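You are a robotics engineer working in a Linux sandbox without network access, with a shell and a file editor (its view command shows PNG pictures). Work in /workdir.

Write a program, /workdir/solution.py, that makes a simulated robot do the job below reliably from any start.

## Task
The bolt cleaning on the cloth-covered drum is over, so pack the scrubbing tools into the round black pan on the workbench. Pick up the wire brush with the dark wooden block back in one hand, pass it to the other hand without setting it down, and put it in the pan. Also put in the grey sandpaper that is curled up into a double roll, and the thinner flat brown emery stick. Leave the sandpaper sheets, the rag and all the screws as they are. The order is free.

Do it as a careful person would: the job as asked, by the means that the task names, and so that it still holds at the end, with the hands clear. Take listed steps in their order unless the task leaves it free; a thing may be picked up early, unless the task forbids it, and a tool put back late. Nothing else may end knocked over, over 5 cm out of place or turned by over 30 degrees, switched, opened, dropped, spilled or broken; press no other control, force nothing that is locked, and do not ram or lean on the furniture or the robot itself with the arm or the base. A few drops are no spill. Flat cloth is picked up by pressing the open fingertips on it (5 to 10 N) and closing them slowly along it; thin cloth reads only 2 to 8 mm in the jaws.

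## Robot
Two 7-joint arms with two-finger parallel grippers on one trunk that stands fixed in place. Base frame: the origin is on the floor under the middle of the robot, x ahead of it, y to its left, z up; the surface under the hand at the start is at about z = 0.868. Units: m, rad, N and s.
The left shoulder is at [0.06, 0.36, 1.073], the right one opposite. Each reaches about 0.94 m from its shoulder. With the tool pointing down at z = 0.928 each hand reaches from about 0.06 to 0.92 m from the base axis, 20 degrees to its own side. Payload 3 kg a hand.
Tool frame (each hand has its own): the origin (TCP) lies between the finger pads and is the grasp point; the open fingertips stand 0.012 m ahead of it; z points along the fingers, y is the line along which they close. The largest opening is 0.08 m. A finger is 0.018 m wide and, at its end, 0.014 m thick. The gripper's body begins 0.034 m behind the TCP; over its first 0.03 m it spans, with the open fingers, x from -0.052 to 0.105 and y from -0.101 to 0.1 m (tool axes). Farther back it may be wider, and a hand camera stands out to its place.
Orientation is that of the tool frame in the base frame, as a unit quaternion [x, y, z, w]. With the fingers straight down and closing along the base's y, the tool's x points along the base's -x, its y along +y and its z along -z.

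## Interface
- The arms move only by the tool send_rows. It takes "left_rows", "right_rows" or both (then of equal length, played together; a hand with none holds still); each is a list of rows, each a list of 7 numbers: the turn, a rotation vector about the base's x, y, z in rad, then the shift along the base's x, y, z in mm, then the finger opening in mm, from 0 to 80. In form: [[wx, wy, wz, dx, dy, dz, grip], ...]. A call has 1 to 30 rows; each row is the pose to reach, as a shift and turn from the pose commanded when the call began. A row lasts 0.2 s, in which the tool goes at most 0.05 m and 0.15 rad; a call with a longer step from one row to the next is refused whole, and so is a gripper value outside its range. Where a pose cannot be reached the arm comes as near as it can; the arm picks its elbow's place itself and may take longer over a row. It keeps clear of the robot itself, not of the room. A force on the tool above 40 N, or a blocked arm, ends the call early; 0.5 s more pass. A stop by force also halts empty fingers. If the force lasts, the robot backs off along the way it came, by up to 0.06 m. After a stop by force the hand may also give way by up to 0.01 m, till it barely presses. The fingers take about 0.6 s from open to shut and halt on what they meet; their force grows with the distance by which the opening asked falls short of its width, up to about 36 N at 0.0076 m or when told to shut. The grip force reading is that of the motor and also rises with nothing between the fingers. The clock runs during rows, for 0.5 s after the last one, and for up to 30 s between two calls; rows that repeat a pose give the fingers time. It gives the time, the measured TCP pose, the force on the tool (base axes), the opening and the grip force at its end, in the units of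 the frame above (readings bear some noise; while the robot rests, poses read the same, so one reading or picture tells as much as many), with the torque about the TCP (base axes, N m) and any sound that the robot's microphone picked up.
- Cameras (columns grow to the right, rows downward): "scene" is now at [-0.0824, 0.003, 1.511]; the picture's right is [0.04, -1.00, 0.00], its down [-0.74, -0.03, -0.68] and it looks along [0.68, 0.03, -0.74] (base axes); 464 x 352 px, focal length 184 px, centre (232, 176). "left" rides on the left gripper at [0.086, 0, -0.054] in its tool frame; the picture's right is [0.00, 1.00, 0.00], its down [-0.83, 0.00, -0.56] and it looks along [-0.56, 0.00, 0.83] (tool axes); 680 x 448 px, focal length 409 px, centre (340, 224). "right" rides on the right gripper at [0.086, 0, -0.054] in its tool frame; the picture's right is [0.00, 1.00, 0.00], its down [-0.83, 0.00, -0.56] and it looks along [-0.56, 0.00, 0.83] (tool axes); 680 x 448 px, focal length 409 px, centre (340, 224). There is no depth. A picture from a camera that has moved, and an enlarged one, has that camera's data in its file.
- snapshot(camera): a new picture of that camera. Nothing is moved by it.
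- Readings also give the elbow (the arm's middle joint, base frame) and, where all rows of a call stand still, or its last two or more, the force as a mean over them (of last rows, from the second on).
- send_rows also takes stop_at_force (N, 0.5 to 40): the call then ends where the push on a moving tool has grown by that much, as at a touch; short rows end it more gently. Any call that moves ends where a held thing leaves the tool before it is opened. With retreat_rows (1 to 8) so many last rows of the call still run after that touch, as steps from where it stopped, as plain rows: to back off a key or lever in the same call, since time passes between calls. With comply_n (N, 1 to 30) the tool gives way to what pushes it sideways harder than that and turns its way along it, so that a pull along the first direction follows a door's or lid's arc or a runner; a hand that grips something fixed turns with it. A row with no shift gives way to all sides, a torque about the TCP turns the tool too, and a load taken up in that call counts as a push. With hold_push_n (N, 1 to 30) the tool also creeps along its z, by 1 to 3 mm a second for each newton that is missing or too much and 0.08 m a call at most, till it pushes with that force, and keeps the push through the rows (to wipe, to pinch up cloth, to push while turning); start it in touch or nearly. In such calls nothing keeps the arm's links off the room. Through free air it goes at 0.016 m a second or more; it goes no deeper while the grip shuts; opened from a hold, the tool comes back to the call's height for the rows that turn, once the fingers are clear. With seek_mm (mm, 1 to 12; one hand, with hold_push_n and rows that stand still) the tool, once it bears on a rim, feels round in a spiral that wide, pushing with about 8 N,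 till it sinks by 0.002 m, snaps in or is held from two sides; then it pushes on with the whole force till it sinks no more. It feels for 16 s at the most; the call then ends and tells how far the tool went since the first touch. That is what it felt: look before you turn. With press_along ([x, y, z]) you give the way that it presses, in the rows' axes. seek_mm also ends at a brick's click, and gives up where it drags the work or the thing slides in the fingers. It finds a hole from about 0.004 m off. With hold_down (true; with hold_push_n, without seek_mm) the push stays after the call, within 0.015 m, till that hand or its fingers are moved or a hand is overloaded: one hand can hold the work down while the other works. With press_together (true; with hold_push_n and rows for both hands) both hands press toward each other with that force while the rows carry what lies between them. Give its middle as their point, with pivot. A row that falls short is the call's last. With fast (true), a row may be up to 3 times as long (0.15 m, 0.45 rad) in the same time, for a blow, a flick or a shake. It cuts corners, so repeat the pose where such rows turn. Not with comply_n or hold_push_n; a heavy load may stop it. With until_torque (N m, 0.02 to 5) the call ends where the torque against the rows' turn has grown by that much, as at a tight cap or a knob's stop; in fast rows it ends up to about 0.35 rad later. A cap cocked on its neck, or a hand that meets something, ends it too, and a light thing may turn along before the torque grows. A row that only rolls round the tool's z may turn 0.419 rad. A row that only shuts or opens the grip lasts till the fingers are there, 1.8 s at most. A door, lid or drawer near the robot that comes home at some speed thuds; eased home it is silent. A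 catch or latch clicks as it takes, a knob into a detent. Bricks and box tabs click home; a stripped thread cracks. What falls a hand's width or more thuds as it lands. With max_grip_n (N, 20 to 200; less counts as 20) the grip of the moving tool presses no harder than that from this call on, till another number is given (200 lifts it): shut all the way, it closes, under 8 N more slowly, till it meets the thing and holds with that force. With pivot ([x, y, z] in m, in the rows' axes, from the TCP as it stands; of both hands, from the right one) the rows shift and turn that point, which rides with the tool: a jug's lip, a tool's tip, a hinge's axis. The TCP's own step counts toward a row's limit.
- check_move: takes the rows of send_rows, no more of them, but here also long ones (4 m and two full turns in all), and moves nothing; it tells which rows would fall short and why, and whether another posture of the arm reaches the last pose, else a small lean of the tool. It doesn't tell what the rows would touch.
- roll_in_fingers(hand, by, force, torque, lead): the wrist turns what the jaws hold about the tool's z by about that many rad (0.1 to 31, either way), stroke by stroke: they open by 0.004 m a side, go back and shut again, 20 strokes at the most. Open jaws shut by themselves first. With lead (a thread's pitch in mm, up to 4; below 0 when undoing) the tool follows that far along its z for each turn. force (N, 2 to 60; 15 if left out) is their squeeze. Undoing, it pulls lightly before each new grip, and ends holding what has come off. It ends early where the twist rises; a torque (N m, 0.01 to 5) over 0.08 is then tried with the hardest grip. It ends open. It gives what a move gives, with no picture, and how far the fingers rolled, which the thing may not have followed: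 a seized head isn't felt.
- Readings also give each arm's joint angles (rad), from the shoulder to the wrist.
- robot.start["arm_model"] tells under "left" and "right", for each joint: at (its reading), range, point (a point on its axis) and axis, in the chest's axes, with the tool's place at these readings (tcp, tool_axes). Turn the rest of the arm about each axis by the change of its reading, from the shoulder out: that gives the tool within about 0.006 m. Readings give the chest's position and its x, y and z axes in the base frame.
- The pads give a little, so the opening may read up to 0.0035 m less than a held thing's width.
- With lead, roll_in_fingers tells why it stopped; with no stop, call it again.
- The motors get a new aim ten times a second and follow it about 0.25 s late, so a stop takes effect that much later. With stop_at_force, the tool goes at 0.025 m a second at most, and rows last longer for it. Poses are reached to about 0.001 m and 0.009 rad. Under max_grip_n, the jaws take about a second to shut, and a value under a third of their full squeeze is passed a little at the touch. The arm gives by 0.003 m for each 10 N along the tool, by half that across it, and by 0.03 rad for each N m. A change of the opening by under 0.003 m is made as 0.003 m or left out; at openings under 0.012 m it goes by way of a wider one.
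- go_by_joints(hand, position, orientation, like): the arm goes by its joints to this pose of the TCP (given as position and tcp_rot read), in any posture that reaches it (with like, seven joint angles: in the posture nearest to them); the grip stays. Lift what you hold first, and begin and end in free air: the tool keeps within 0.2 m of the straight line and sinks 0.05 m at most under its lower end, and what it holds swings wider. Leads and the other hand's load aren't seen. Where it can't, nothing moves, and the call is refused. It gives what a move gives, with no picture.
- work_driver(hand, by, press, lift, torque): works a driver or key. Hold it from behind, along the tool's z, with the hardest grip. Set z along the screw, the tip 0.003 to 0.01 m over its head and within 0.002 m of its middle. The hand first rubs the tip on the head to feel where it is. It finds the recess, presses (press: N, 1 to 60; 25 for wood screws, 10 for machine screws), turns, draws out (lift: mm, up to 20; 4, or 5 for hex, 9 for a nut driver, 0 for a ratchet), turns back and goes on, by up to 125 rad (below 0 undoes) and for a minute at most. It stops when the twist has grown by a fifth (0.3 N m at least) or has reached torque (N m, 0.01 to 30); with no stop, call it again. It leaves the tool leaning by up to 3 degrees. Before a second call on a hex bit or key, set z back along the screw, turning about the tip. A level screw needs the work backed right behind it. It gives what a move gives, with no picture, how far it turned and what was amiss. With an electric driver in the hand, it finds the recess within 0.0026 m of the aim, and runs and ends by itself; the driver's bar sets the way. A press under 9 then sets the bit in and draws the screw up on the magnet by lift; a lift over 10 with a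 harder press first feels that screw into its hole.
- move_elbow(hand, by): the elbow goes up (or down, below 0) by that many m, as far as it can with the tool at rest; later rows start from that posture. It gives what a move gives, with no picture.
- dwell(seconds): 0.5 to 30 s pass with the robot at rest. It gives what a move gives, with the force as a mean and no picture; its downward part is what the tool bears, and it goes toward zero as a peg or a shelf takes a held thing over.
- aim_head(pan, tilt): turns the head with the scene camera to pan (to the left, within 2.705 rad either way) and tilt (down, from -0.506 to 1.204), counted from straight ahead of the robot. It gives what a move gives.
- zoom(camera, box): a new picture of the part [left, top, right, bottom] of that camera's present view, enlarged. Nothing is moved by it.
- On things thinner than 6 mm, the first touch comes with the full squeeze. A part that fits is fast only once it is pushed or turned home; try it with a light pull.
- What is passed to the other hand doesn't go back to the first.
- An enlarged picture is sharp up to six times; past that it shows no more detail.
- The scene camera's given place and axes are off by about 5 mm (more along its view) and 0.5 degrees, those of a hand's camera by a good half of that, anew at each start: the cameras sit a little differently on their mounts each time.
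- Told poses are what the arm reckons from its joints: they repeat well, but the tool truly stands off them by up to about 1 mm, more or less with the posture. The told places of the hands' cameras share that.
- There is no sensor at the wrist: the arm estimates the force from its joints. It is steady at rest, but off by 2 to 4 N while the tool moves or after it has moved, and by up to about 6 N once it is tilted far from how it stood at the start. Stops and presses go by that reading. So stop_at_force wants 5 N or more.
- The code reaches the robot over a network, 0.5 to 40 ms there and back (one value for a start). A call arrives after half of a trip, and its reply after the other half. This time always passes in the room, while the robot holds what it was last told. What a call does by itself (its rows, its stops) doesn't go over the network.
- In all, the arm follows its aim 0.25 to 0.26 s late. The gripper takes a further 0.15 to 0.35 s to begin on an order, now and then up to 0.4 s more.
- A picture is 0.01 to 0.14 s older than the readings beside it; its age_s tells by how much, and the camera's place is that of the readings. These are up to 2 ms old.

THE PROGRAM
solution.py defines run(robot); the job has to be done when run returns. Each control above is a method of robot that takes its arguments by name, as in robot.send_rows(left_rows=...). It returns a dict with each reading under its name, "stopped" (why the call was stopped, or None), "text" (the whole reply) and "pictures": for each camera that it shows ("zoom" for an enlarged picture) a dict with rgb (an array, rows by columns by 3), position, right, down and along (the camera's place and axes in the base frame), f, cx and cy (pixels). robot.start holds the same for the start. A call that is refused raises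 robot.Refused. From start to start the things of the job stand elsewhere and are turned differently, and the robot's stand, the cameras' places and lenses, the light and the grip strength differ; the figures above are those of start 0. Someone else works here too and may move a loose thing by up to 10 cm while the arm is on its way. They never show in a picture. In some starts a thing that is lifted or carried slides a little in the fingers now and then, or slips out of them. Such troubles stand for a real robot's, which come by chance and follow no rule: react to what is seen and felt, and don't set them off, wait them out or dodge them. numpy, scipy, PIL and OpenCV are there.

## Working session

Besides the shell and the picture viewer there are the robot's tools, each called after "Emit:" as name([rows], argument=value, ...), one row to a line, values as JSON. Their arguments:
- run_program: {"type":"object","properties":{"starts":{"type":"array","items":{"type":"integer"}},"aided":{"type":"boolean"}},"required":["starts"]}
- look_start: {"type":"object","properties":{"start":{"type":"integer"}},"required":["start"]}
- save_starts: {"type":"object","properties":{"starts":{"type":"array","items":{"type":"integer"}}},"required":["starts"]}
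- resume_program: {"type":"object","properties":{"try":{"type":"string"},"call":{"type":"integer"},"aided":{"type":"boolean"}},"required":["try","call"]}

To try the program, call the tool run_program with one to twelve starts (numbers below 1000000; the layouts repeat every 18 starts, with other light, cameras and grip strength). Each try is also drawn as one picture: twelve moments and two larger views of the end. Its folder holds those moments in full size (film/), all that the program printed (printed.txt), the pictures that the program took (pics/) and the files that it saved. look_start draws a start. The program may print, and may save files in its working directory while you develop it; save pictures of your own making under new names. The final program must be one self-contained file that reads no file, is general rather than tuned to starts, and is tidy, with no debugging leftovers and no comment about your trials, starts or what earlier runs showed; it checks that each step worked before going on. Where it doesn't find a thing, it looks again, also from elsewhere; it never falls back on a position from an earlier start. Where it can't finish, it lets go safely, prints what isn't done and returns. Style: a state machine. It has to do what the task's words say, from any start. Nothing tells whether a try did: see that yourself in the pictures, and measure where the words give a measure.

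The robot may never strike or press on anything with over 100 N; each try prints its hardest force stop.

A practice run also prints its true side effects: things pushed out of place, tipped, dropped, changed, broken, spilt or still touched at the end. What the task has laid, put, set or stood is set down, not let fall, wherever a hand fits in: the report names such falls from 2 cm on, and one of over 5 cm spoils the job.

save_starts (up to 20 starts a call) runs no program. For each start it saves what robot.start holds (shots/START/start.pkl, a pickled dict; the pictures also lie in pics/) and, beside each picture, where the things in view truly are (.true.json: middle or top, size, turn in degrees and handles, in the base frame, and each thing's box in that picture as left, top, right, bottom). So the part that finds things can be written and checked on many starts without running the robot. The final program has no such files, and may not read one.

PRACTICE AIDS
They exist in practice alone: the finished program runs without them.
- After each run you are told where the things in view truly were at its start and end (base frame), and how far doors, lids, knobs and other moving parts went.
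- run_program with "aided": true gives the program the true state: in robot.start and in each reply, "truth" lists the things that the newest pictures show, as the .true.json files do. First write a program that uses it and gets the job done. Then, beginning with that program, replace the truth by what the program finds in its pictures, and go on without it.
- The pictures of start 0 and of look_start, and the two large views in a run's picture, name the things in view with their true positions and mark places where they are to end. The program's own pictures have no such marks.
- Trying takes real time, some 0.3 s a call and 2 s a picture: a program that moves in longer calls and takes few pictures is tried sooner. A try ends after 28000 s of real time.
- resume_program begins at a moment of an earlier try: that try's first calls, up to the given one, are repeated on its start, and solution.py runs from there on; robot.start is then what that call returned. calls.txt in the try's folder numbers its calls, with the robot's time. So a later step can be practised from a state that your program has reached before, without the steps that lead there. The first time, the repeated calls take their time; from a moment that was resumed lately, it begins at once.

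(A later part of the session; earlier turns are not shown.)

View /workdir/tmp/ov0.png

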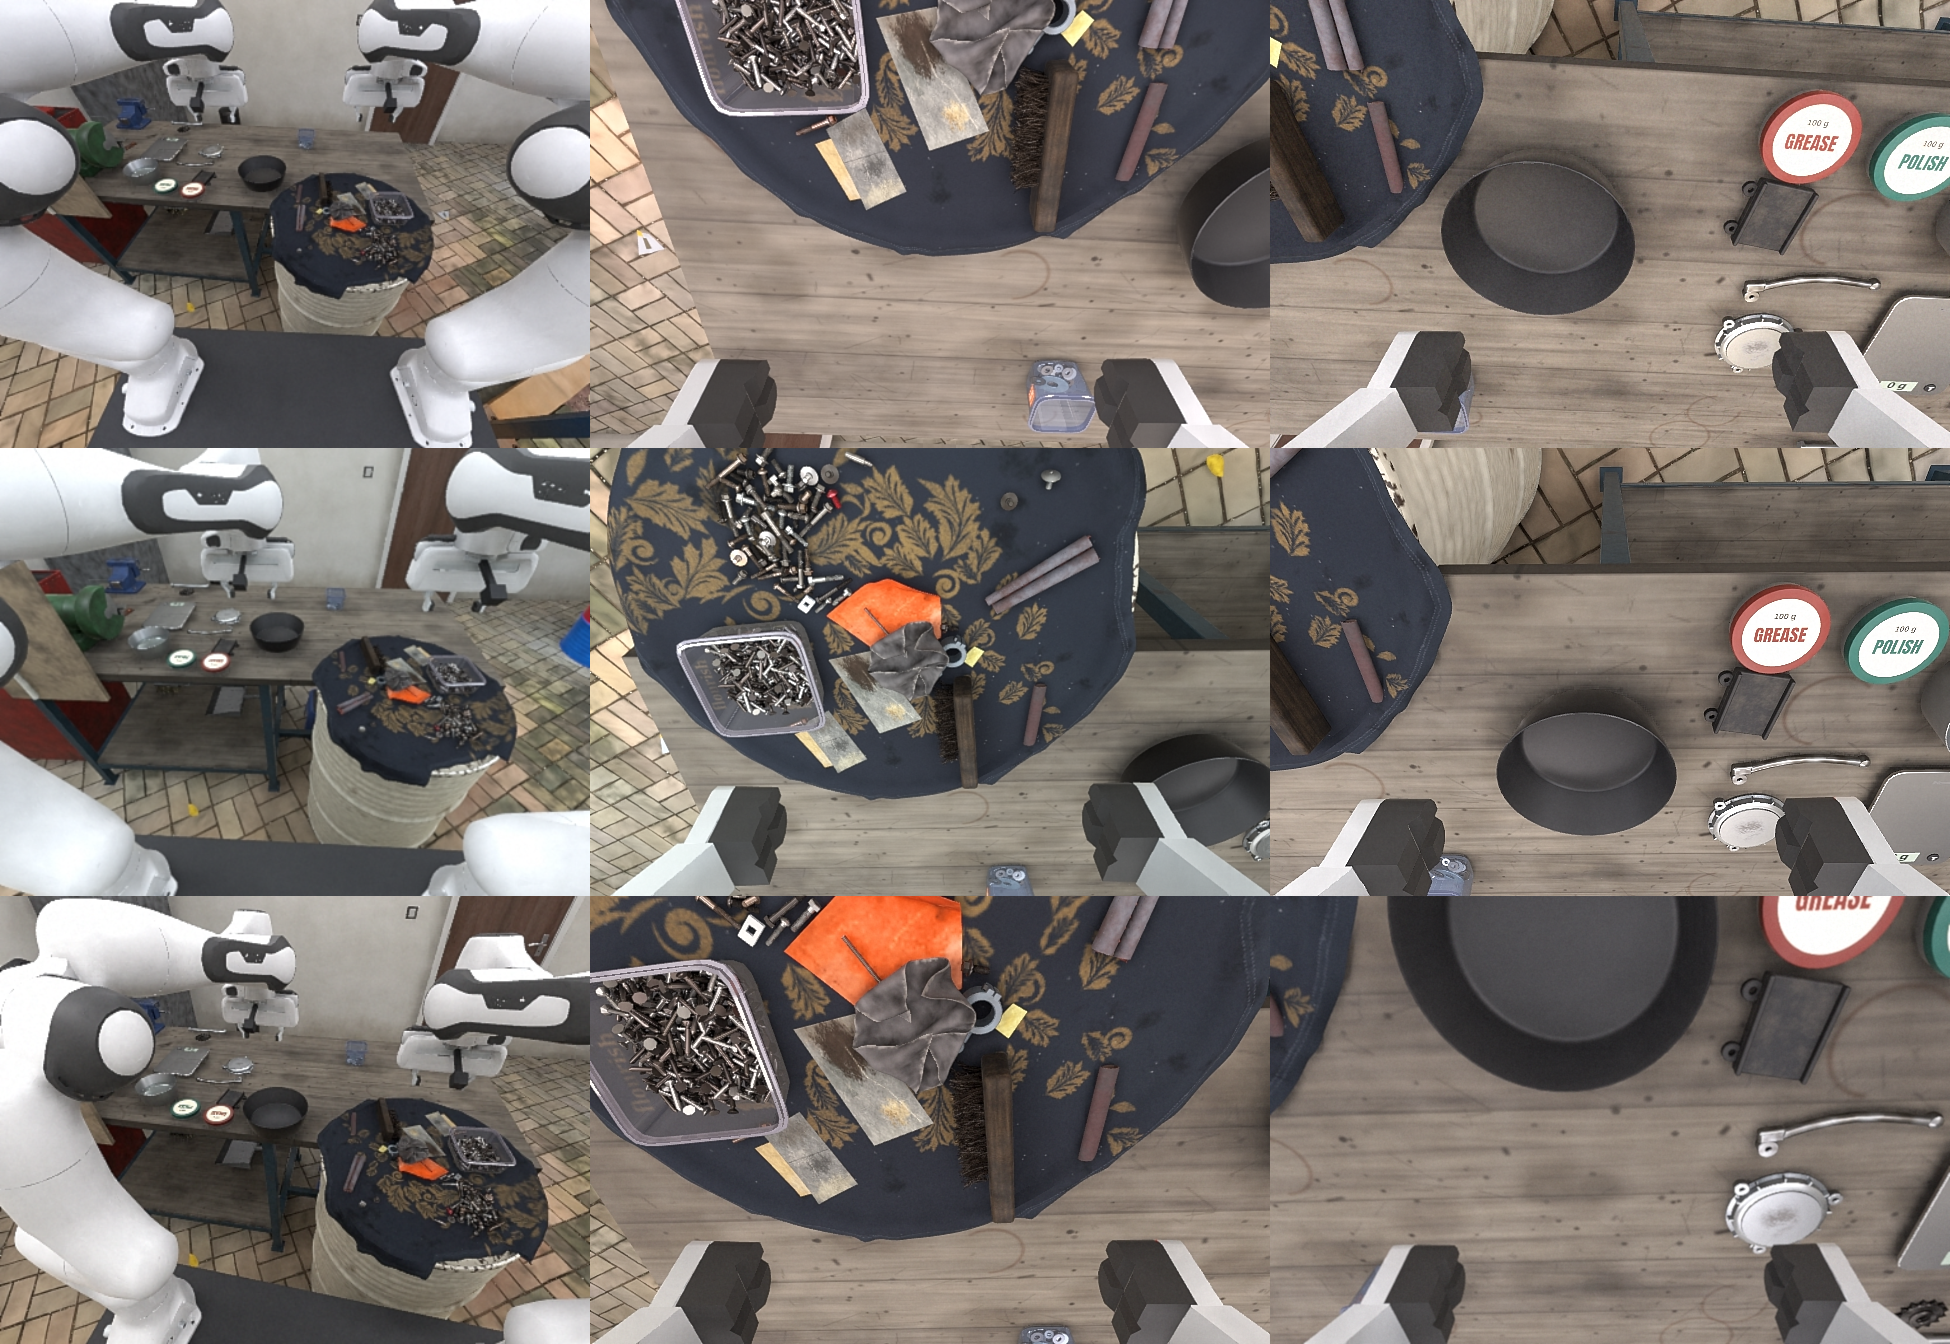

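View /workdir/tmp/ov1.png

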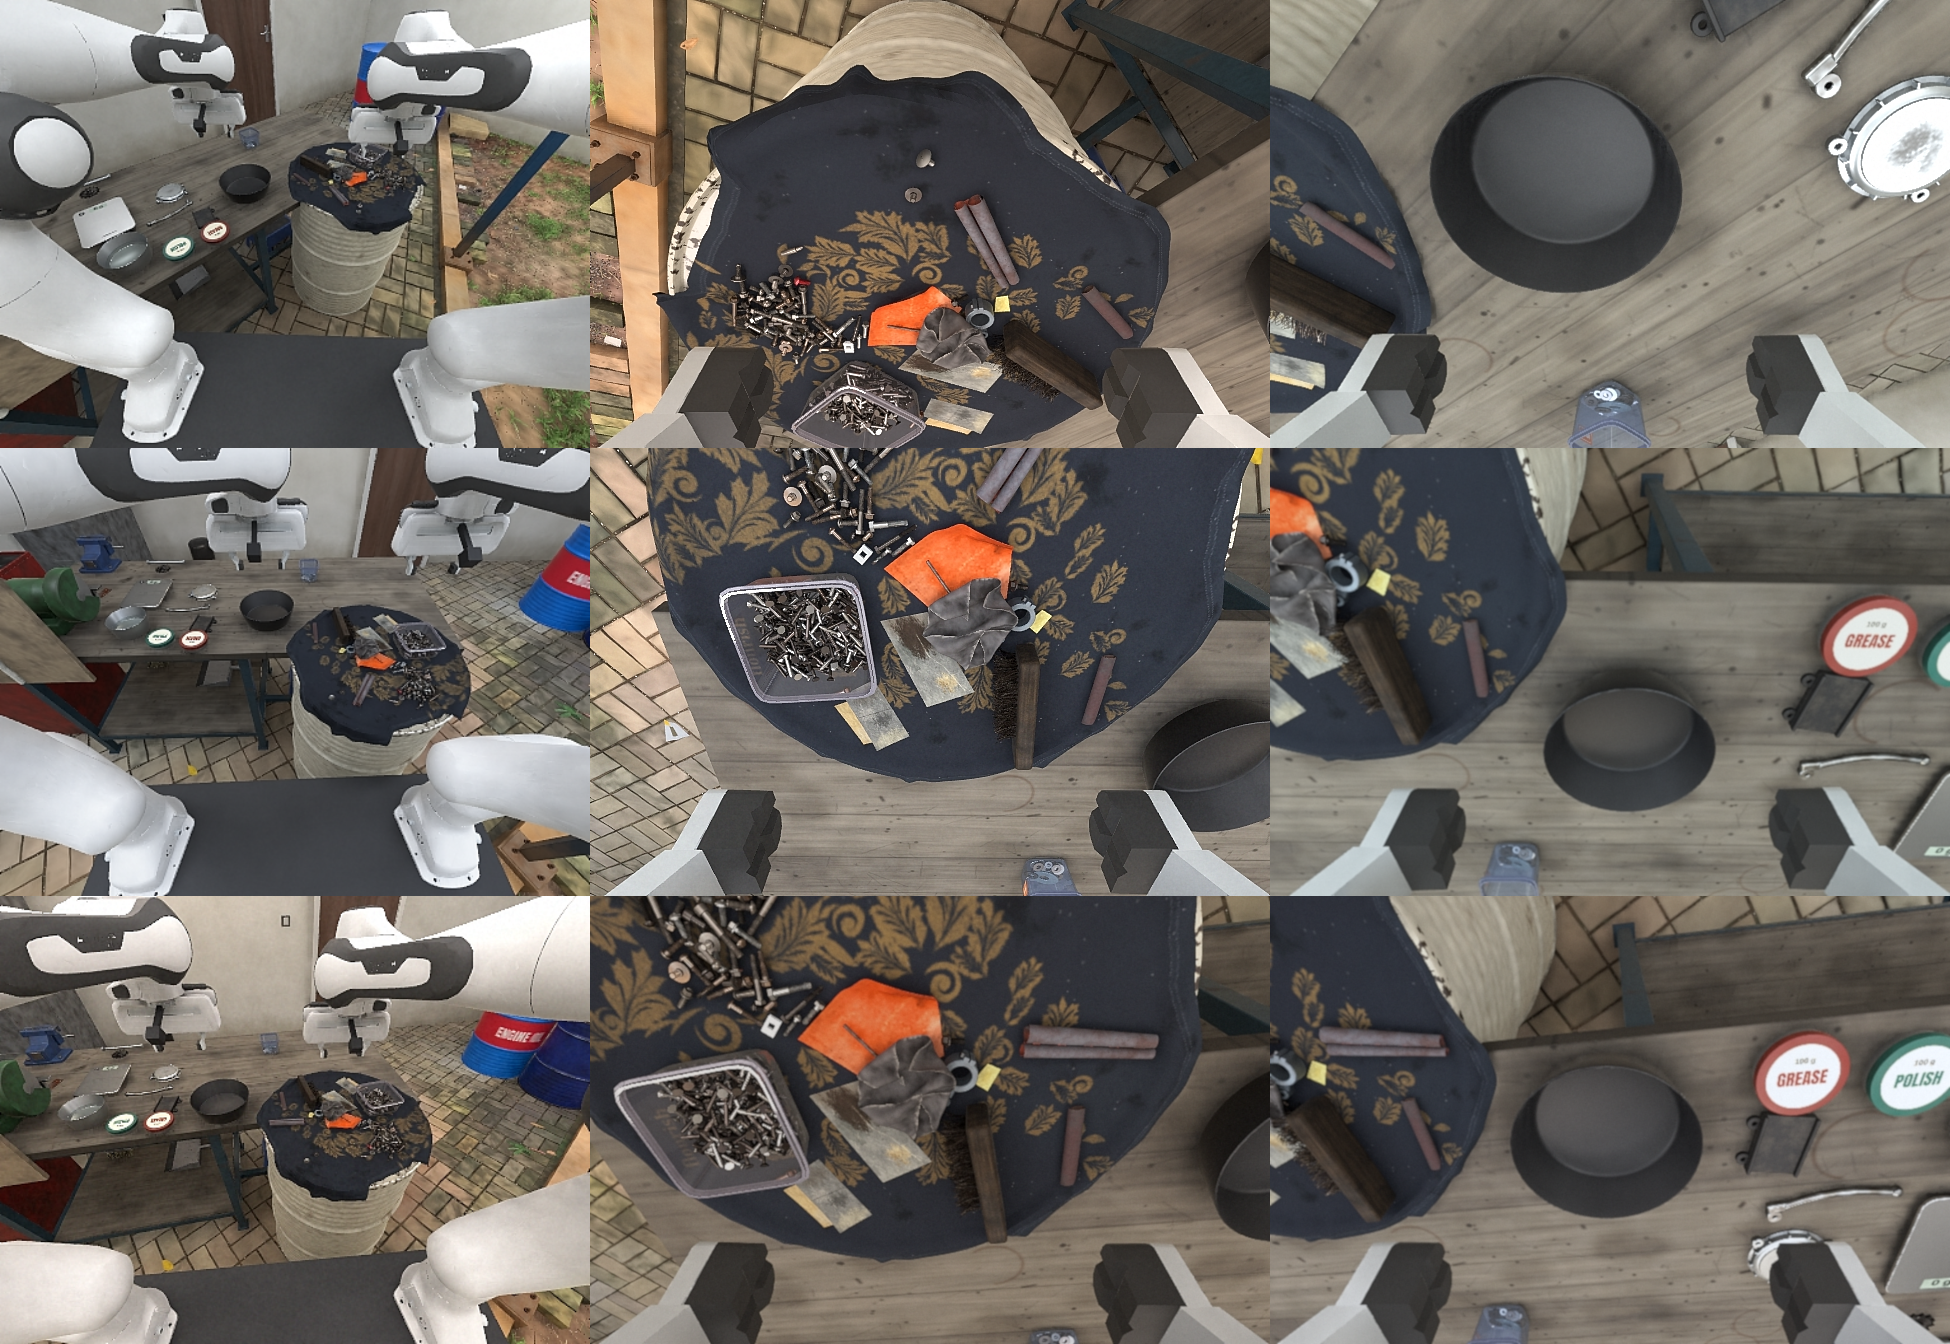

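View /workdir/tmp/ov3.png

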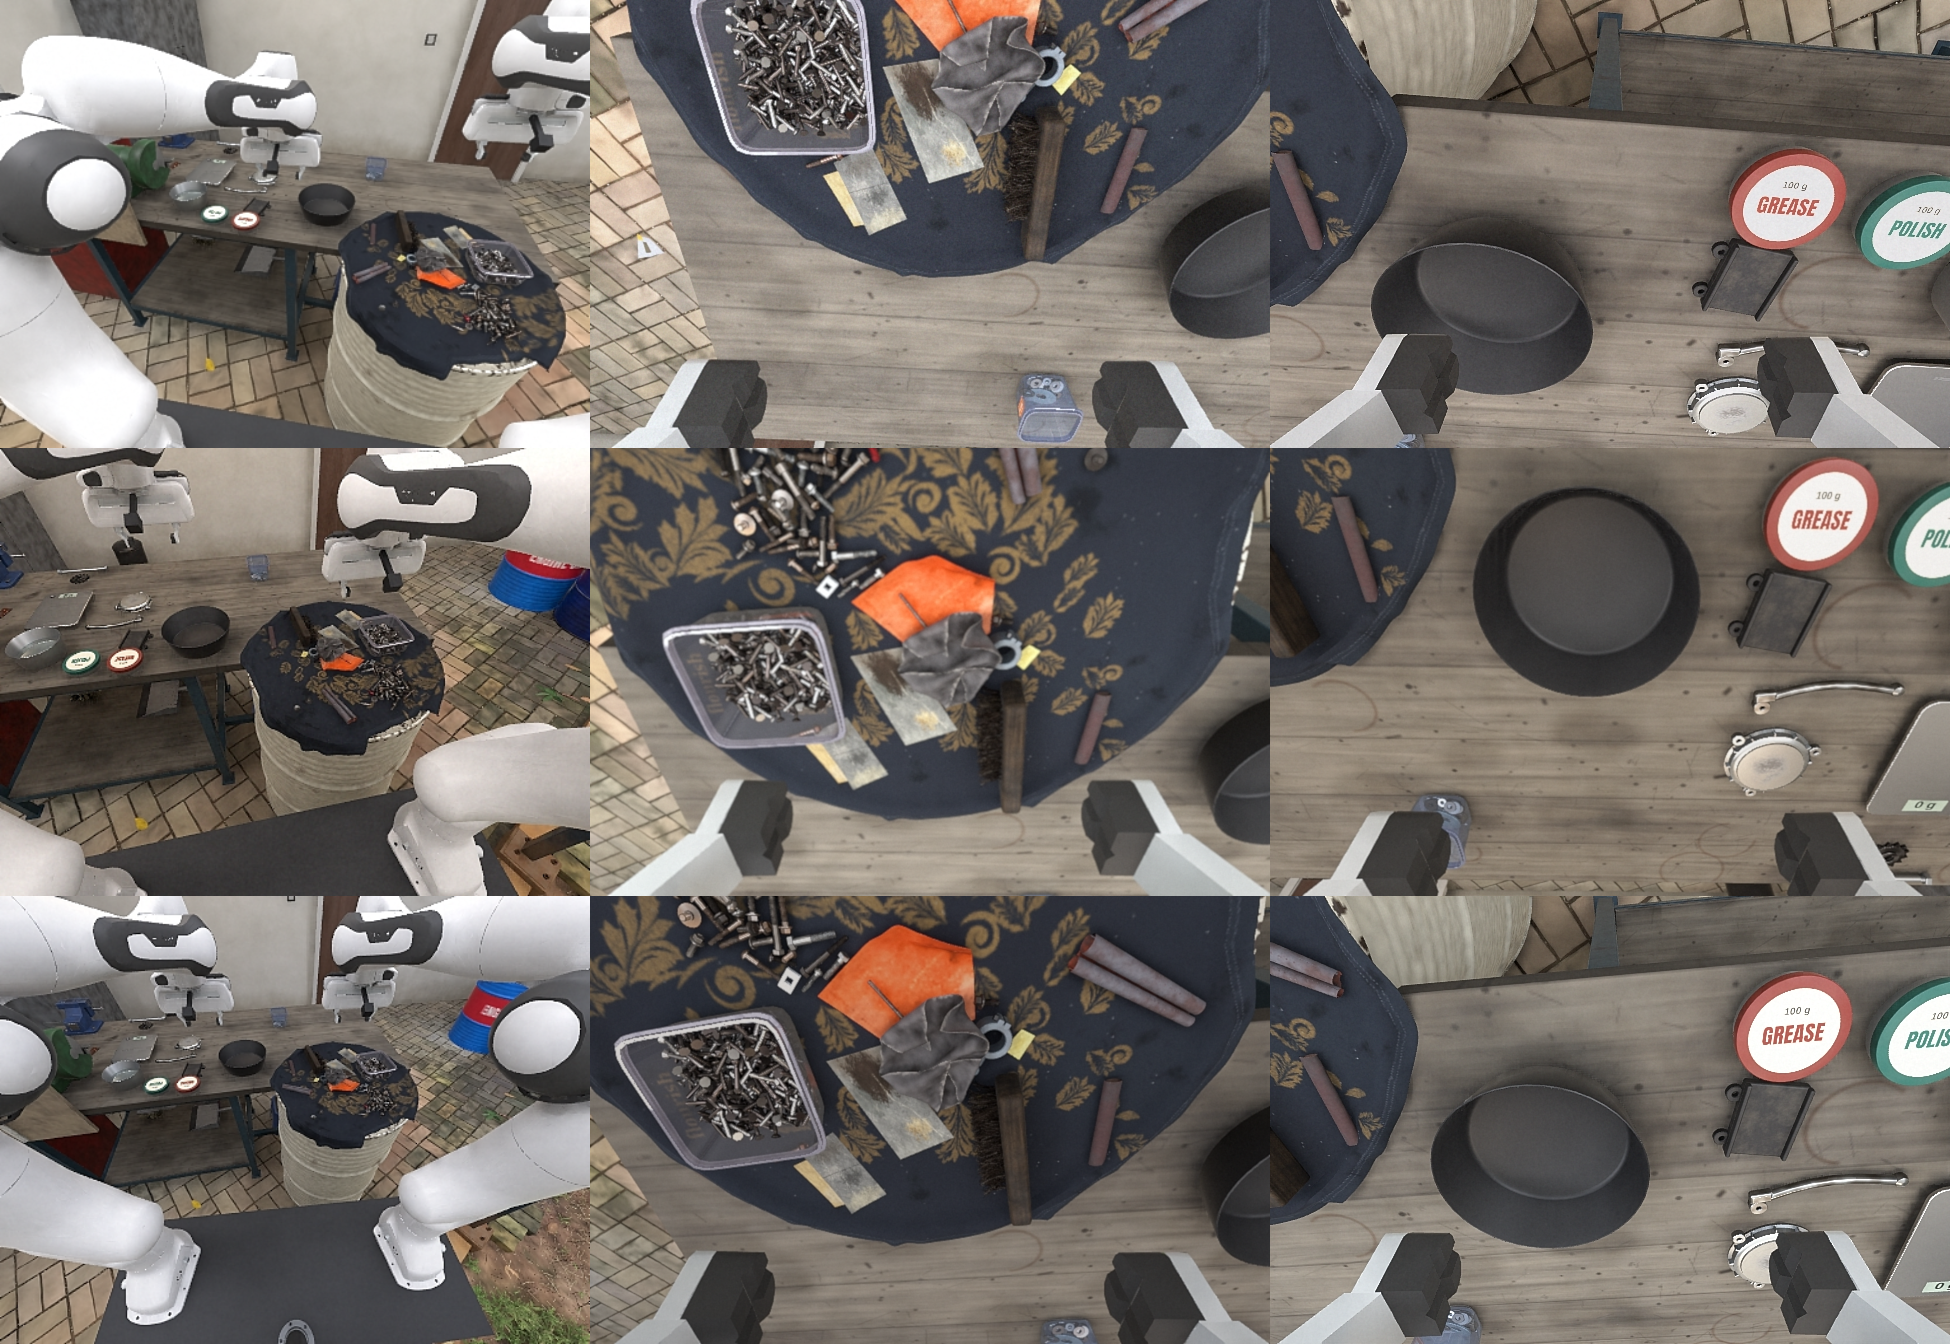

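View /workdir/tmp/ov5.png

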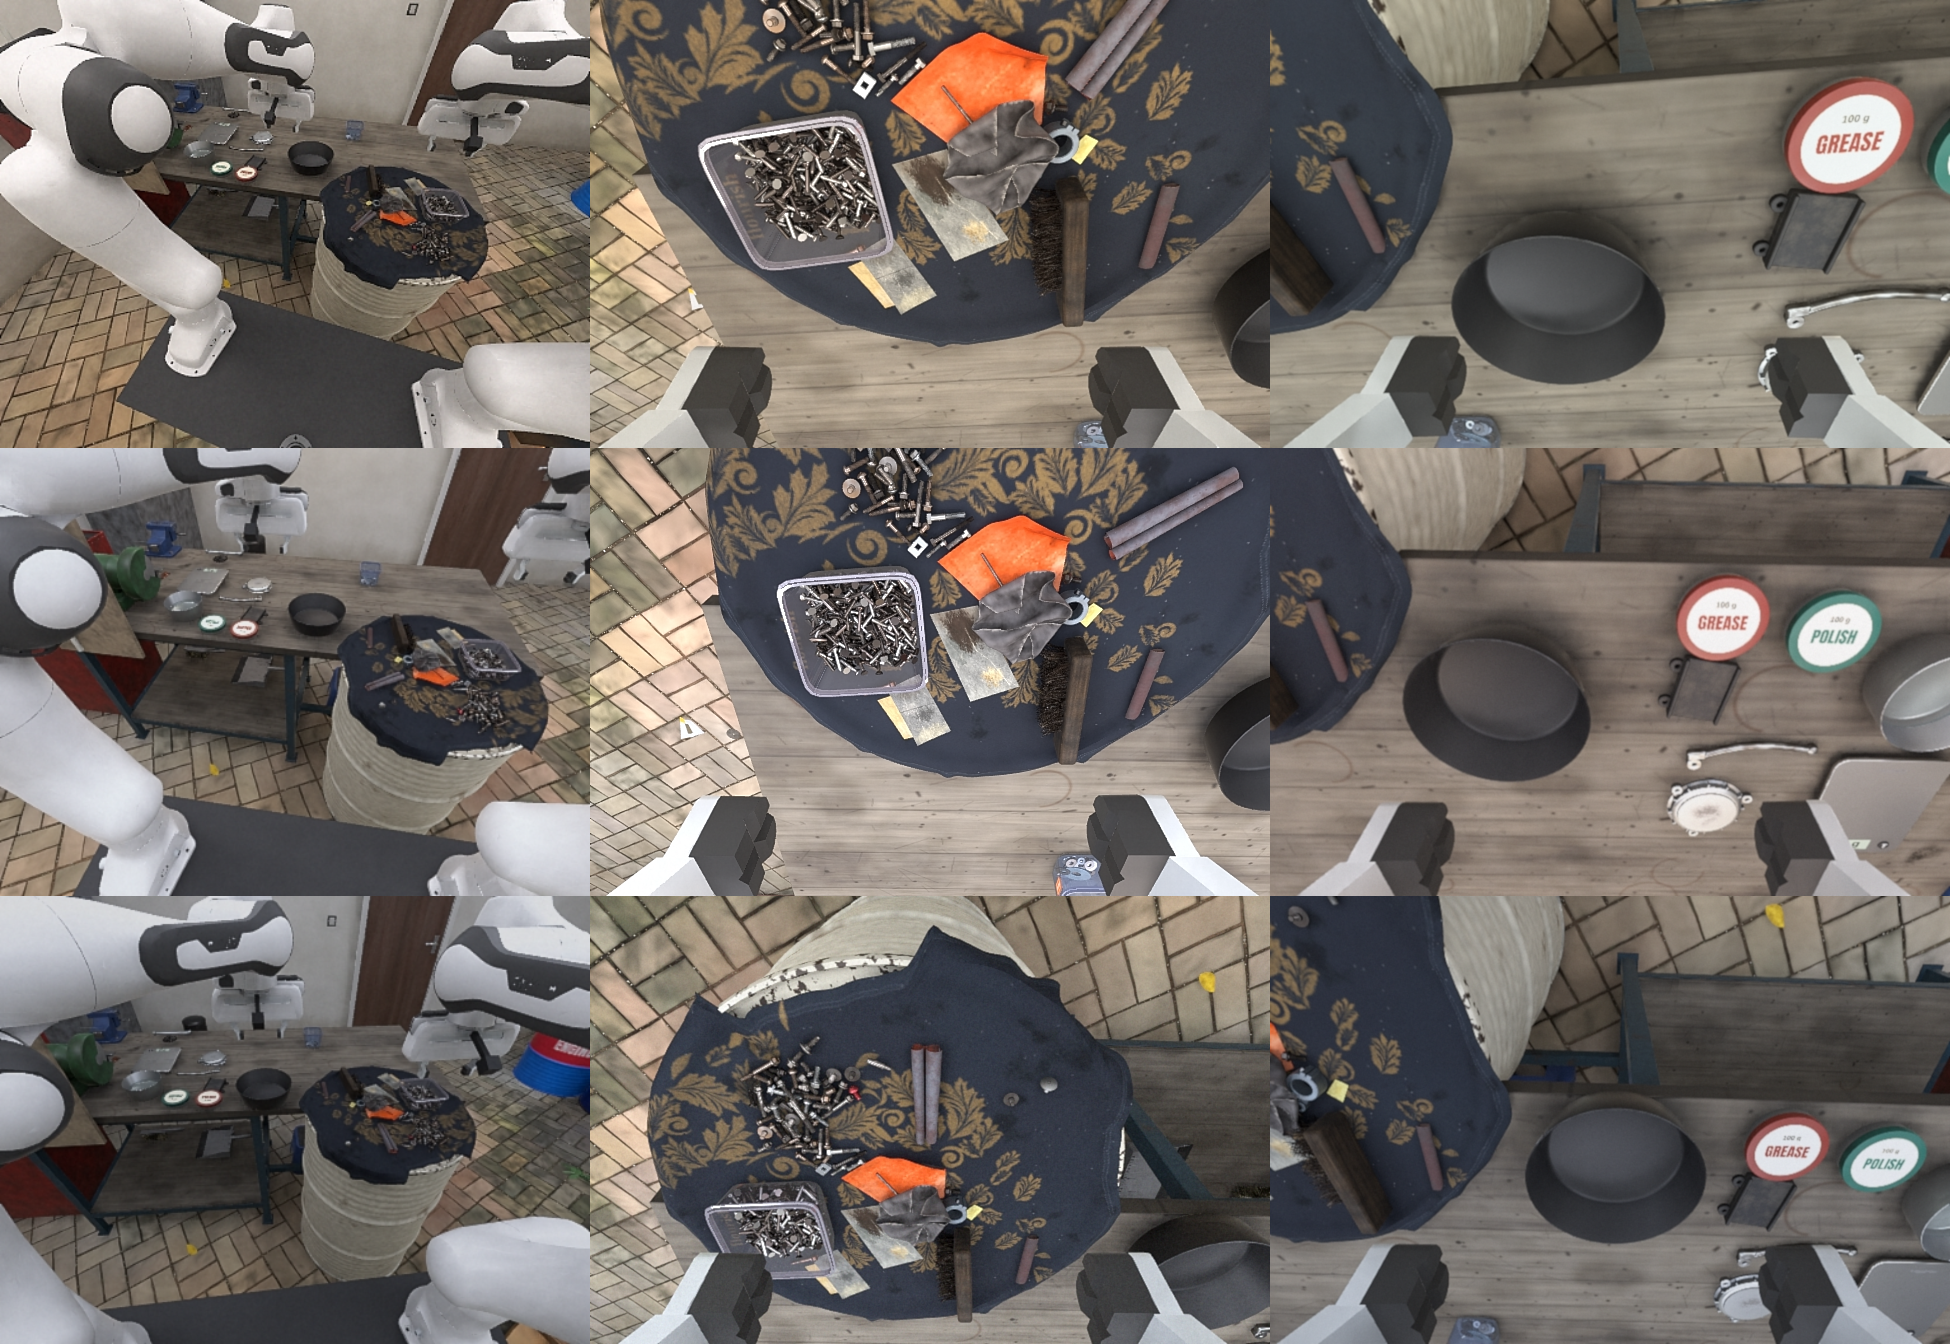

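```bash
cd /workdir; mkdir -p dev; cat > dev/lib0.py <<'E'
import numpy as np, cv2, pickle, time
from scipy.spatial.transform import Rotation as Rot, Slerp
DOWN=np.diag([-1.,1.,-1.])
def rv(v): return Rot.from_rotvec(v).as_matrix()
def ori(yaw=0,pitch=0,roll=0):
    # pitch>0 raises the camera side
    return rv([0,0,np.radians(yaw)])@DOWN@rv([0,np.radians(pitch),0])@rv([np.radians(roll),0,0])
class Bot:
    def __init__(s,robot):
        s.r=robot; s.last=robot.start; s.grip={'left':80,'right':80}; s.n=0
    def pose(s,h):
        return np.array(s.last[h+'_position']),Rot.from_quat(s.last[h+'_tcp_rot']).as_matrix()
    def rows(s,h,p,R,n=None,step=0.04,turn=0.13):
        p0,R0=s.pose(h); w=Rot.from_matrix(R@R0.T).as_rotvec(); d=np.array(p)-p0
        if n is None: return max(1,int(np.ceil(max(np.linalg.norm(d)/step,np.linalg.norm(w)/turn))))
        return [[*(w*k/n),*(d*k/n*1000),s.grip[h]] for k in range(1,n+1)]
    def go(s,step=0.04,turn=0.13,extra={},**t):
        n=min(30,max(s.rows(h,*v,step=step,turn=turn) for h,v in t.items()))
        s.last=s.r.send_rows(**{h+'_rows':[[float(x) for x in r] for r in s.rows(h,*v,n=n)] for h,v in t.items()},**extra)
        for h,v in t.items():
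            p,R=s.pose(h)
            print(h,'t',s.last['time'],'p',p,'err',np.round((p-v[0])*1000,1),round(np.degrees(Rot.from_matrix(R@v[1].T).magnitude()),1),'F',s.last[h+'_ft_force'],'M',s.last[h+'_moment'],'q',s.last[h+'_joint angles'],'gap',s.last[h+'_finger_gap'],s.last['stopped'])
        return s.last
    def setgrip(s,h,g,**k):
        s.grip[h]=g
        s.last=s.r.send_rows(**{h+'_rows':[[0,0,0,0,0,0,g]]},**k)
        print('grip',h,g,s.last[h+'_finger_gap'],s.last[h+'_grip_force'],s.last[h+'_ft_force'],s.last['stopped'])
    def snap(s,cam,name,box=None):
        r=s.r.snapshot(camera=cam) if box is None else s.r.zoom(camera=cam,box=box)
        pic=r['pictures'][cam if box is None else 'zoom']
        pickle.dump(dict(pic=pic,state={k:v for k,v in r.items() if k!='pictures'},last={k:v for k,v in s.last.items() if k!='pictures'}),open(name+'.pkl','wb'))
        cv2.imwrite(name+'.png',pic['rgb'][...,::-1])
        return r
E
cat dev/lib0.py > solution.py; cat >> solution.py <<'E'
def run(robot):
    b=Bot(robot)
    t=time.time()
    r=b.go(right=([0.72,-0.10,1.05],ori(0,0)),left=([0.6,0.3,1.2],ori(0,0)))
    print(r.keys(), r['pictures'].keys() if 'pictures' in r else None, time.time()-t); print(r['text'])
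    r=b.snap('right','a1'); print(r.keys(), time.time()-t); print(r['text'])
    b.go(right=([0.68,-0.10,0.98],ori(0,0)))
    b.snap('right','a2')
    r=b.snap('right','a2z',[170,0,510,224]); print({k:(v if k!='rgb' else v.shape) for k,v in r['pictures']['zoom'].items()})
    b.go(right=([0.62,-0.15,1.1],ori(90,10)))
    b.snap('right','a3')
    b.go(right=([0.62,-0.1,1.1],ori(180,30)))
    b.snap('right','a4')
    print(robot.check_move(right_rows=[[0,0,0,400,0,0,80]]))
    print(robot.check_move(right_rows=[[0,0,0,100,0,0,80]]))
    print(robot.check_move(right_rows=[[0,0,1.2,0,0,0,80]]))
    b.go(right=([0.55,-0.2,1.15],ori(90,0)))
    b.go(right=([0.55,-0.2,1.15],ori(0,0)))
    # left camera looks at the right hand from the side
    Rl=rv([np.radians(-90),0,0])@DOWN
    b.go(left=([0.5,0.2,1.2],Rl))
    b.go(left=([0.5,0.2,1.2],rv([0,0,np.radians(-34)])@Rl))
    b.snap('left','h1')
    b.go(right=([0.5,-0.15,1.15],ori(0,0)))
    b.snap('left','h2')
    b.go(right=([0.5,-0.15,1.15],ori(90,0)))
    b.snap('left','h3')
    b.go(right=([0.5,-0.15,1.15],ori(-90,0)))
    b.snap('scene','s1')
E
```

```text
(no output)
```

Emit:
run_program(starts=[0], aided=true)

```text
start 0: the program ran to its end; ended at 33 s after 23 calls; force stops 0; side effects: none; picture: runs/002_start0/film.png
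truly, at the start (base frame, m): wire brush middle [0.696, -0.099, 0.893], turned 2.0 degrees; black drain pan middle [0.775, 0.176, 0.901], turned -111.0 degrees; curled sandpaper roll middle [0.538, 0.002, 0.877], turned 177.0 degrees; rolled emery stick middle [0.685, 0.011, 0.874], turned 176.0 degrees; grey polishing rag middle [0.581, -0.15, 0.881], its own corners [[0.593, -0.208, 0.871], [0.637, -0.134, 0.875], [0.532, -0.129, 0.873], [0.549, -0.187, 0.878]], 99% lying open; worn grey sandpaper middle [0.632, -0.203, 0.869], its own corners [[0.705, -0.208, 0.869], [0.682, -0.146, 0.869], [0.567, -0.202, 0.869], [0.576, -0.256, 0.869]], 100% lying open; square screw tub middle [0.576, -0.332, 0.898], turned 92.0 degrees; printed cover cloth middle [0.535, -0.18, 0.87], its own corners [[0.752, -0.395, 0.868], [0.771, 0.009, 0.869], [0.3, 0.014, 0.825], [0.335, -0.407, 0.834]], 95% lying open; cast alloy bracket middle [0.579, -0.105, 0.878], turned 145.0 degrees; orange fine sandpaper middle [0.521, -0.163, 0.872], its own corners [[0.564, -0.196, 0.869], [0.554, -0.113, 0.869], [0.491, -0.112, 0.888], [0.513, -0.245, 0.872]], 100% lying open; long bolt middle [0.675, -0.326, 0.874], turned 22.0 degrees; grey sandpaper strip middle [0.718, -0.277, 0.869], its own corners [[0.778, -0.283, 0.874], [0.755, -0.235, 0.869], [0.658, -0.273, 0.869], [0.68, -0.316, 0.869]], 100% lying open; yellow paper scrap middle [0.584, -0.073, 0.869], its own corners [[0.587, -0.088, 0.869], [0.6, -0.074, 0.869], [0.578, -0.059, 0.869], [0.57, -0.071, 0.869]], 100% lying open; tan sandpaper strip middle [0.728, -0.3, 0.869], its own corners [[0.766, -0.301, 0.872], [0.761, -0.271, 0.869], [0.686, -0.3, 0.869], [0.697, -0.33, 0.869]], 100% lying open; grease tin lid middle [0.667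, 0.459, 0.889], turned 87.0 degrees; grease tin middle [0.667, 0.459, 0.878], turned 87.0 degrees
truly, at the end (base frame, m): wire brush middle [0.696, -0.099, 0.893], turned 2.0 degrees; black drain pan middle [0.775, 0.176, 0.901], turned -111.0 degrees; curled sandpaper roll middle [0.538, 0.002, 0.877], turned 177.0 degrees; rolled emery stick middle [0.685, 0.011, 0.874], turned 176.0 degrees; orange fine sandpaper middle [0.521, -0.163, 0.872], its own corners [[0.564, -0.196, 0.869], [0.554, -0.113, 0.869], [0.491, -0.112, 0.888], [0.513, -0.245, 0.872]], 100% lying open; grey polishing rag middle [0.581, -0.15, 0.881], its own corners [[0.593, -0.208, 0.871], [0.637, -0.134, 0.875], [0.532, -0.129, 0.873], [0.549, -0.187, 0.878]], 99% lying open; flange bolt middle [0.538, -0.101, 0.874], turned 162.0 degrees; printed cover cloth middle [0.535, -0.18, 0.87], its own corners [[0.752, -0.395, 0.868], [0.771, 0.009, 0.869], [0.3, 0.014, 0.825], [0.335, -0.407, 0.834]], 95% lying open; threaded rod middle [0.562, -0.164, 0.871], turned 19.0 degrees; cast alloy bracket middle [0.579, -0.105, 0.878], turned 145.0 degrees; hex bolt middle [0.491, -0.224, 0.872], turned 36.0 degrees; long bolt middle [0.482, -0.229, 0.872], turned -152.0 degrees; hex bolt middle [0.468, -0.235, 0.873], turned -178.0 degrees; pan head screw middle [0.5, -0.247, 0.872], turned 41.0 degrees; pan head screw middle [0.478, -0.258, 0.875], turned 95.0 degrees; flange bolt middle [0.447, -0.252, 0.873], turned -98.0 degrees
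, -0.196, 0.869], [0.554, -0.113, 0.869]], 'top_z': 0.894, 'own_corners': [[0.564, -0.196, 0.869], [0.554, -0.113, 0.869], [0.491, -0.112, 0.888], [0.513, -0.245, 0.872]], 'lies_open': 1.0}, {'name': 'printed cover cloth', 'centre': [0.535, -0.18, 0.87], 'corners': [[0.287, 0.015, 0.827], [0.36, -0.437, 0.829], [0.787, -0.363, 0.872], [0.686, 0.089, 0.872]], 'top_z': 0.885, 'own_corners': [[0.752, -0.395, 0.868], [0.771, 0.009, 0.869], [0.3, 0.014, 0.825], [0.335, -0.407, 0.834]], 'lies_open': 0.95}, {'name': 'hex bolt', 'centre': [0.491, -0.224, 0.872], 'size': [0.009, 0.008, 0.027], 'yaw': 36.0, 'tilt': 94, 'foot_top_z': [0.867, 0.877]}, {'name': 'long bolt', 'centre': [0.482, -0.229, 0.872], 'size': [0.009, 0.008, 0.048], 'yaw': -152.0, 'tilt': 92, 'foot_top_z': [0.867, 0.877]}, {'name': 'grey sandpaper strip', 'centre': [0.718, -0.277, 0.869], 'corners': [[0.658, -0.273, 0.869], [0.68, -0.316, 0.869], [0.778, -0.283, 0.874], [0.755, -0.235, 0.869]], 'top_z': 0.874, 'own_corners': [[0.778, -0.283, 0.874], [0.755, -0.235, 0.869], [0.658, -0.273, 0.869], [0.68, -0.316, 0.869]], 'lies_open': 1.0}, {'name': 'hex bolt', 'centre': [0.468, -0.235, 0.873], 'size': [0.011, 0.01, 0.038], 'yaw': -178.0, 'tilt': 93, 'foot_top_z': [0.867, 0.879]}], 'pictures': {}}
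right t 14.3 p [ 0.5499 -0.2     1.1502] err [-0.1  0.   0.2] 0.4 F [-0.4, 0.9, 1.1] M [-0.04, -0.03, 0.09] q [0.035, -0.15, 0.264, 2.032, 0.042, 1.251, -1.283] gap 0.0799 None
right t 17.5 p [ 0.5501 -0.2004  1.1497] err [ 0.1 -0.4 -0.3] 0.2 F [0.1, 1.8, 1.3] M [-0.23, -0.02, 0.12] q [-0.052, -0.154, 0.344, 2.03, 0.056, 1.253, 0.271] gap 0.0799 None
left t 20.6 p [0.5001 0.2    1.2002] err [0.1 0.  0.2] 0.4 F [1.8, -2.1, 3.1] M [0.16, 0.38, -0.04] q [0.126, -0.239, -0.232, 2.407, 1.47, 1.623, -0.609] gap 0.0799 None
left t 22.4 p [0.4996 0.1997 1.1997] err [-0.4 -0.3 -0.3] 0.3 F [4.1, -2.5, 5.1] M [0.03, 0.14, -0.39] q [0.134, 0.145, -0.25, 1.953, 1.19, 2.185, -0.661] gap 0.0799 None
right t 23.5 p [ 0.4995 -0.1497  1.1502] err [-0.5  0.3  0.2] 0.4 F [-1.4, 1.0, 3.2] M [-0.03, -0.15, 0.06] q [0.005, -0.248, 0.401, 2.115, 0.101, 1.258, 0.368] gap 0.0799 None
right t 26.7 p [ 0.5    -0.1497  1.1499] err [ 0.   0.3 -0.1] 0.4 F [-0.4, 1.5, 1.2] M [-0.09, 0.02, 0.1] q [0.18, -0.234, 0.243, 2.117, 0.059, 1.253, -1.178] gap 0.0799 None
right t 32.5 p [ 0.4998 -0.1493  1.1504] err [-0.2  0.7  0.4] 0.1 F [-1.1, 2.2, 1.8] M [-0.11, -0.13, -0.01] q [2.0, -0.906, -1.131, 2.054, -0.794, 1.581, -3.644] gap 0.0799 None
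```

```bash
cd /workdir; ls runs/002_start0 runs/002_start0/pics | head -60; cut -c1-700 runs/002_start0/printed.txt | grep -v '^left_\|^right_'; cat runs/002_start0/calls.txt | cut -c1-150 | head -30
python3 - <<'E'
import cv2,numpy as np
d='runs/002_start0/'
im=[cv2.resize(cv2.imread(d+n+'.png'),(680,448)) for n in ['a1','a2','a2z','a3','a4','h1','h2','h3','s1']]
cv2.imwrite('tmp/m.png',np.vstack([np.hstack(im[i:i+3]) for i in (0,3,6)]))
E
```

```text
runs/002_start0:
a1.pkl
a1.png
a2.pkl
a2.png
a2z.pkl
a2z.png
a3.pkl
a3.png
a4.pkl
a4.png
calls.txt
film
film.png
h1.pkl
h1.png
h2.pkl
h2.png
h3.pkl
h3.png
pics
printed.txt
s1.pkl
s1.png
solution.py

runs/002_start0/pics:
000_left.json
000_left.png
000_right.json
000_right.png
000_scene.json
000_scene.png
002_right.json
002_right.png
004_right.json
004_right.png
005_zoom.json
005_zoom.png
008_right.json
008_right.png
010_right.json
010_right.png
020_left.json
020_left.png
022_left.json
022_left.png
025_left.json
025_left.png
028_scene.json
028_scene.png
right t 2.5 p [ 0.7194 -0.1016  1.0513] err [-0.6 -1.6  1.3] 0.1 F [-0.8, 0.6, -0.2] M [-0.08, -0.03, 0.1] q [0.274, 0.531, 0.133, 1.374, -0.07, 1.243, 0.41] gap 0.0799 None
left t 2.5 p [0.6006 0.2995 1.2002] err [ 0.6 -0.5  0.2] 0.3 F [-1.1, 0.6, 2.3] M [0.14, -0.14, -0.03] q [0.068, -0.061, 0.042, 1.81, 0.005, 1.391, 0.112] gap 0.0799 None
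dict_keys(['stopped', 'text', 'time', 'left_position', 'left_tcp_rot', 'left_ft_force', 'left_moment', 'left_finger_gap', 'left_grip_force', 'left_joint angles', 'left_elbow', 'right_position', 'right_tcp_rot', 'right_ft_force', 'right_moment', 'right_finger_gap', 'right_grip_force', 'right_joint angles', 'right_elbow', "left joints allow a turn about the tool's z of", "right joints allow a turn about the tool's z of", 'chest position', 'chest axes', 'head pan, tilt', 'truth', 'pictures']) dict_keys([]) 3.3105900287628174
time: 2.5
left joints allow a turn about the tool's z of: [3.665, -1.92]
right joints allow a turn about the tool's z of: [1.745, -4.363]
chest position: [-0.0001, 0.0001, 1.0731]
chest axes: [[1.0, 0.0001, 0.0001], [-0.0001, 1.0, 0.0], [-0.0001, 0.0, 1.0]]
head pan, tilt: [0.037, 0.829]
dict_keys(['stopped', 'text', 'taken', 'truth', 'pictures']) 3.9325342178344727
taken
right t 4.5 p [ 0.681  -0.099   0.9779] err [ 1.   1.  -2.1] 0.2 F [-0.6, 1.7, 2.2] M [-0.2, -0.07, 0.09] q [0.281, 0.471, 0.136, 1.658, -0.072, 1.018, 0.44] gap 0.0799 None
{'position': array([ 0.5948, -0.0991,  1.0335]), 'right': array([-1.2e-03,  1.0e+00, -3.0e-04]), 'down': array([0.828 , 0.0011, 0.5608]), 'along': array([ 5.608e-01,  4.000e-04, -8.280e-01]), 'f': 817.8, 'cx': 340.0, 'cy': 448.0, 'age_s': 0.091, 'rgb': (448, 680, 3)}
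right t 7.8 p [ 0.6197 -0.1499  1.1009] err [-0.3  0.1  0.9] 0.4 F [0.6, 1.0, 1.2] M [0.01, 0.16, 0.0] q [0.129, 0.175, 0.298, 1.766, -0.216, 1.281, -1.075] gap 0.0799 None
right t 11.0 p [ 0.6202 -0.0998  1.0997] err [ 0.2  0.2 -0.3] 0.5 F [0.1, 0.1, 1.1] M [0.0, 0.0, 0.0] q [0.117, 0.0, 0.342, 2.15, -0.449, 0.559, -2.346] gap 0.0799 None
{'stopped': None, 'text': 'right hand would fall short: row 1 (row 1: the arm is stretched; short by 0.124 m and 0.0 rad; no clear posture reaches the last pose from here)', 'right hand would fall short': 'row 1 (row 1: the arm is stretched; short by 0.124 m and 0.0 rad; no clear posture reaches the last pose from here)', 'truth': [{'name': 'wire brush', 'centre': [0.696, -0.099, 0.893], 'size': [0.17, 0.048, 0.051], 'yaw': 2.0, 'tilt': 86, 'foot_top_z': [0.867, 0.918]}, {'name': 'black drain pan', 'centre': [0.775, 0.176, 0.901], 'size': [0.21, 0.205, 0.066], 'yaw': -111.0, 'tilt': 0, 'foot_top_z': [0.868, 0.934]}, {'name': 'curled sandpaper roll', 'centre': [0.538, 0.002, 0.877], 'size': [
{'stopped': None, 'text': 'every row is in reach', 'every row is in reach': '', 'truth': [{'name': 'wire brush', 'centre': [0.696, -0.099, 0.893], 'size': [0.17, 0.048, 0.051], 'yaw': 2.0, 'tilt': 86, 'foot_top_z': [0.867, 0.918]}, {'name': 'black drain pan', 'centre': [0.775, 0.176, 0.901], 'size': [0.21, 0.205, 0.066], 'yaw': -111.0, 'tilt': 0, 'foot_top_z': [0.868, 0.934]}, {'name': 'curled sandpaper roll', 'centre': [0.538, 0.002, 0.877], 'size': [0.123, 0.031, 0.017], 'yaw': 177.0, 'tilt': 0, 'foot_top_z': [0.869, 0.886]}, {'name': 'rolled emery stick', 'centre': [0.685, 0.011, 0.874], 'size': [0.102, 0.017, 0.009], 'yaw': 176.0, 'tilt': 1, 'foot_top_z': [0.869, 0.878]}, {'name': 'cast 
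{'stopped': None, 'text': 'every row is in reach', 'every row is in reach': '', 'truth': [{'name': 'wire brush', 'centre': [0.696, -0.099, 0.893], 'size': [0.17, 0.048, 0.051], 'yaw': 2.0, 'tilt': 86, 'foot_top_z': [0.867, 0.918]}, {'name': 'black drain pan', 'centre': [0.775, 0.176, 0.901], 'size': [0.21, 0.205, 0.066], 'yaw': -111.0, 'tilt': 0, 'foot_top_z': [0.868, 0.934]}, {'name': 'curled sandpaper roll', 'centre': [0.538, 0.002, 0.877], 'size': [0.123, 0.031, 0.017], 'yaw': 177.0, 'tilt': 0, 'foot_top_z': [0.869, 0.886]}, {'name': 'rolled emery stick', 'centre': [0.685, 0.011, 0.874], 'size': [0.102, 0.017, 0.009], 'yaw': 176.0, 'tilt': 1, 'foot_top_z': [0.869, 0.878]}, {'name': 'cast 
right t 14.3 p [ 0.5499 -0.2     1.1502] err [-0.1  0.   0.2] 0.4 F [-0.4, 0.9, 1.1] M [-0.04, -0.03, 0.09] q [0.035, -0.15, 0.264, 2.032, 0.042, 1.251, -1.283] gap 0.0799 None
right t 17.5 p [ 0.5501 -0.2004  1.1497] err [ 0.1 -0.4 -0.3] 0.2 F [0.1, 1.8, 1.3] M [-0.23, -0.02, 0.12] q [-0.052, -0.154, 0.344, 2.03, 0.056, 1.253, 0.271] gap 0.0799 None
left t 20.6 p [0.5001 0.2    1.2002] err [0.1 0.  0.2] 0.4 F [1.8, -2.1, 3.1] M [0.16, 0.38, -0.04] q [0.126, -0.239, -0.232, 2.407, 1.47, 1.623, -0.609] gap 0.0799 None
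left t 22.4 p [0.4996 0.1997 1.1997] err [-0.4 -0.3 -0.3] 0.3 F [4.1, -2.5, 5.1] M [0.03, 0.14, -0.39] q [0.134, 0.145, -0.25, 1.953, 1.19, 2.185, -0.661] gap 0.0799 None
right t 23.5 p [ 0.4995 -0.1497  1.1502] err [-0.5  0.3  0.2] 0.4 F [-1.4, 1.0, 3.2] M [-0.03, -0.15, 0.06] q [0.005, -0.248, 0.401, 2.115, 0.101, 1.258, 0.368] gap 0.0799 None
right t 26.7 p [ 0.5    -0.1497  1.1499] err [ 0.   0.3 -0.1] 0.4 F [-0.4, 1.5, 1.2] M [-0.09, 0.02, 0.1] q [0.18, -0.234, 0.243, 2.117, 0.059, 1.253, -1.178] gap 0.0799 None
right t 32.5 p [ 0.4998 -0.1493  1.1504] err [-0.2  0.7  0.4] 0.1 F [-1.1, 2.2, 1.8] M [-0.11, -0.13, -0.01] q [2.0, -0.906, -1.131, 2.054, -0.794, 1.581, -3.644] gap 0.0799 None
1 2.5 s send_rows
2 2.6 s snapshot
3 4.5 s send_rows
4 4.5 s snapshot
5 4.6 s zoom
6 7.8 s send_rows
7 7.8 s snapshot
8 11.0 s send_rows
9 11.1 s snapshot
10 11.1 s check_move
11 11.2 s check_move
12 11.2 s check_move
13 14.3 s send_rows
14 17.5 s send_rows
15 20.6 s send_rows
16 22.4 s send_rows
17 22.4 s snapshot
18 23.5 s send_rows
19 23.5 s snapshot
20 26.7 s send_rows
21 26.7 s snapshot
22 32.5 s send_rows
23 32.6 s snapshot
```

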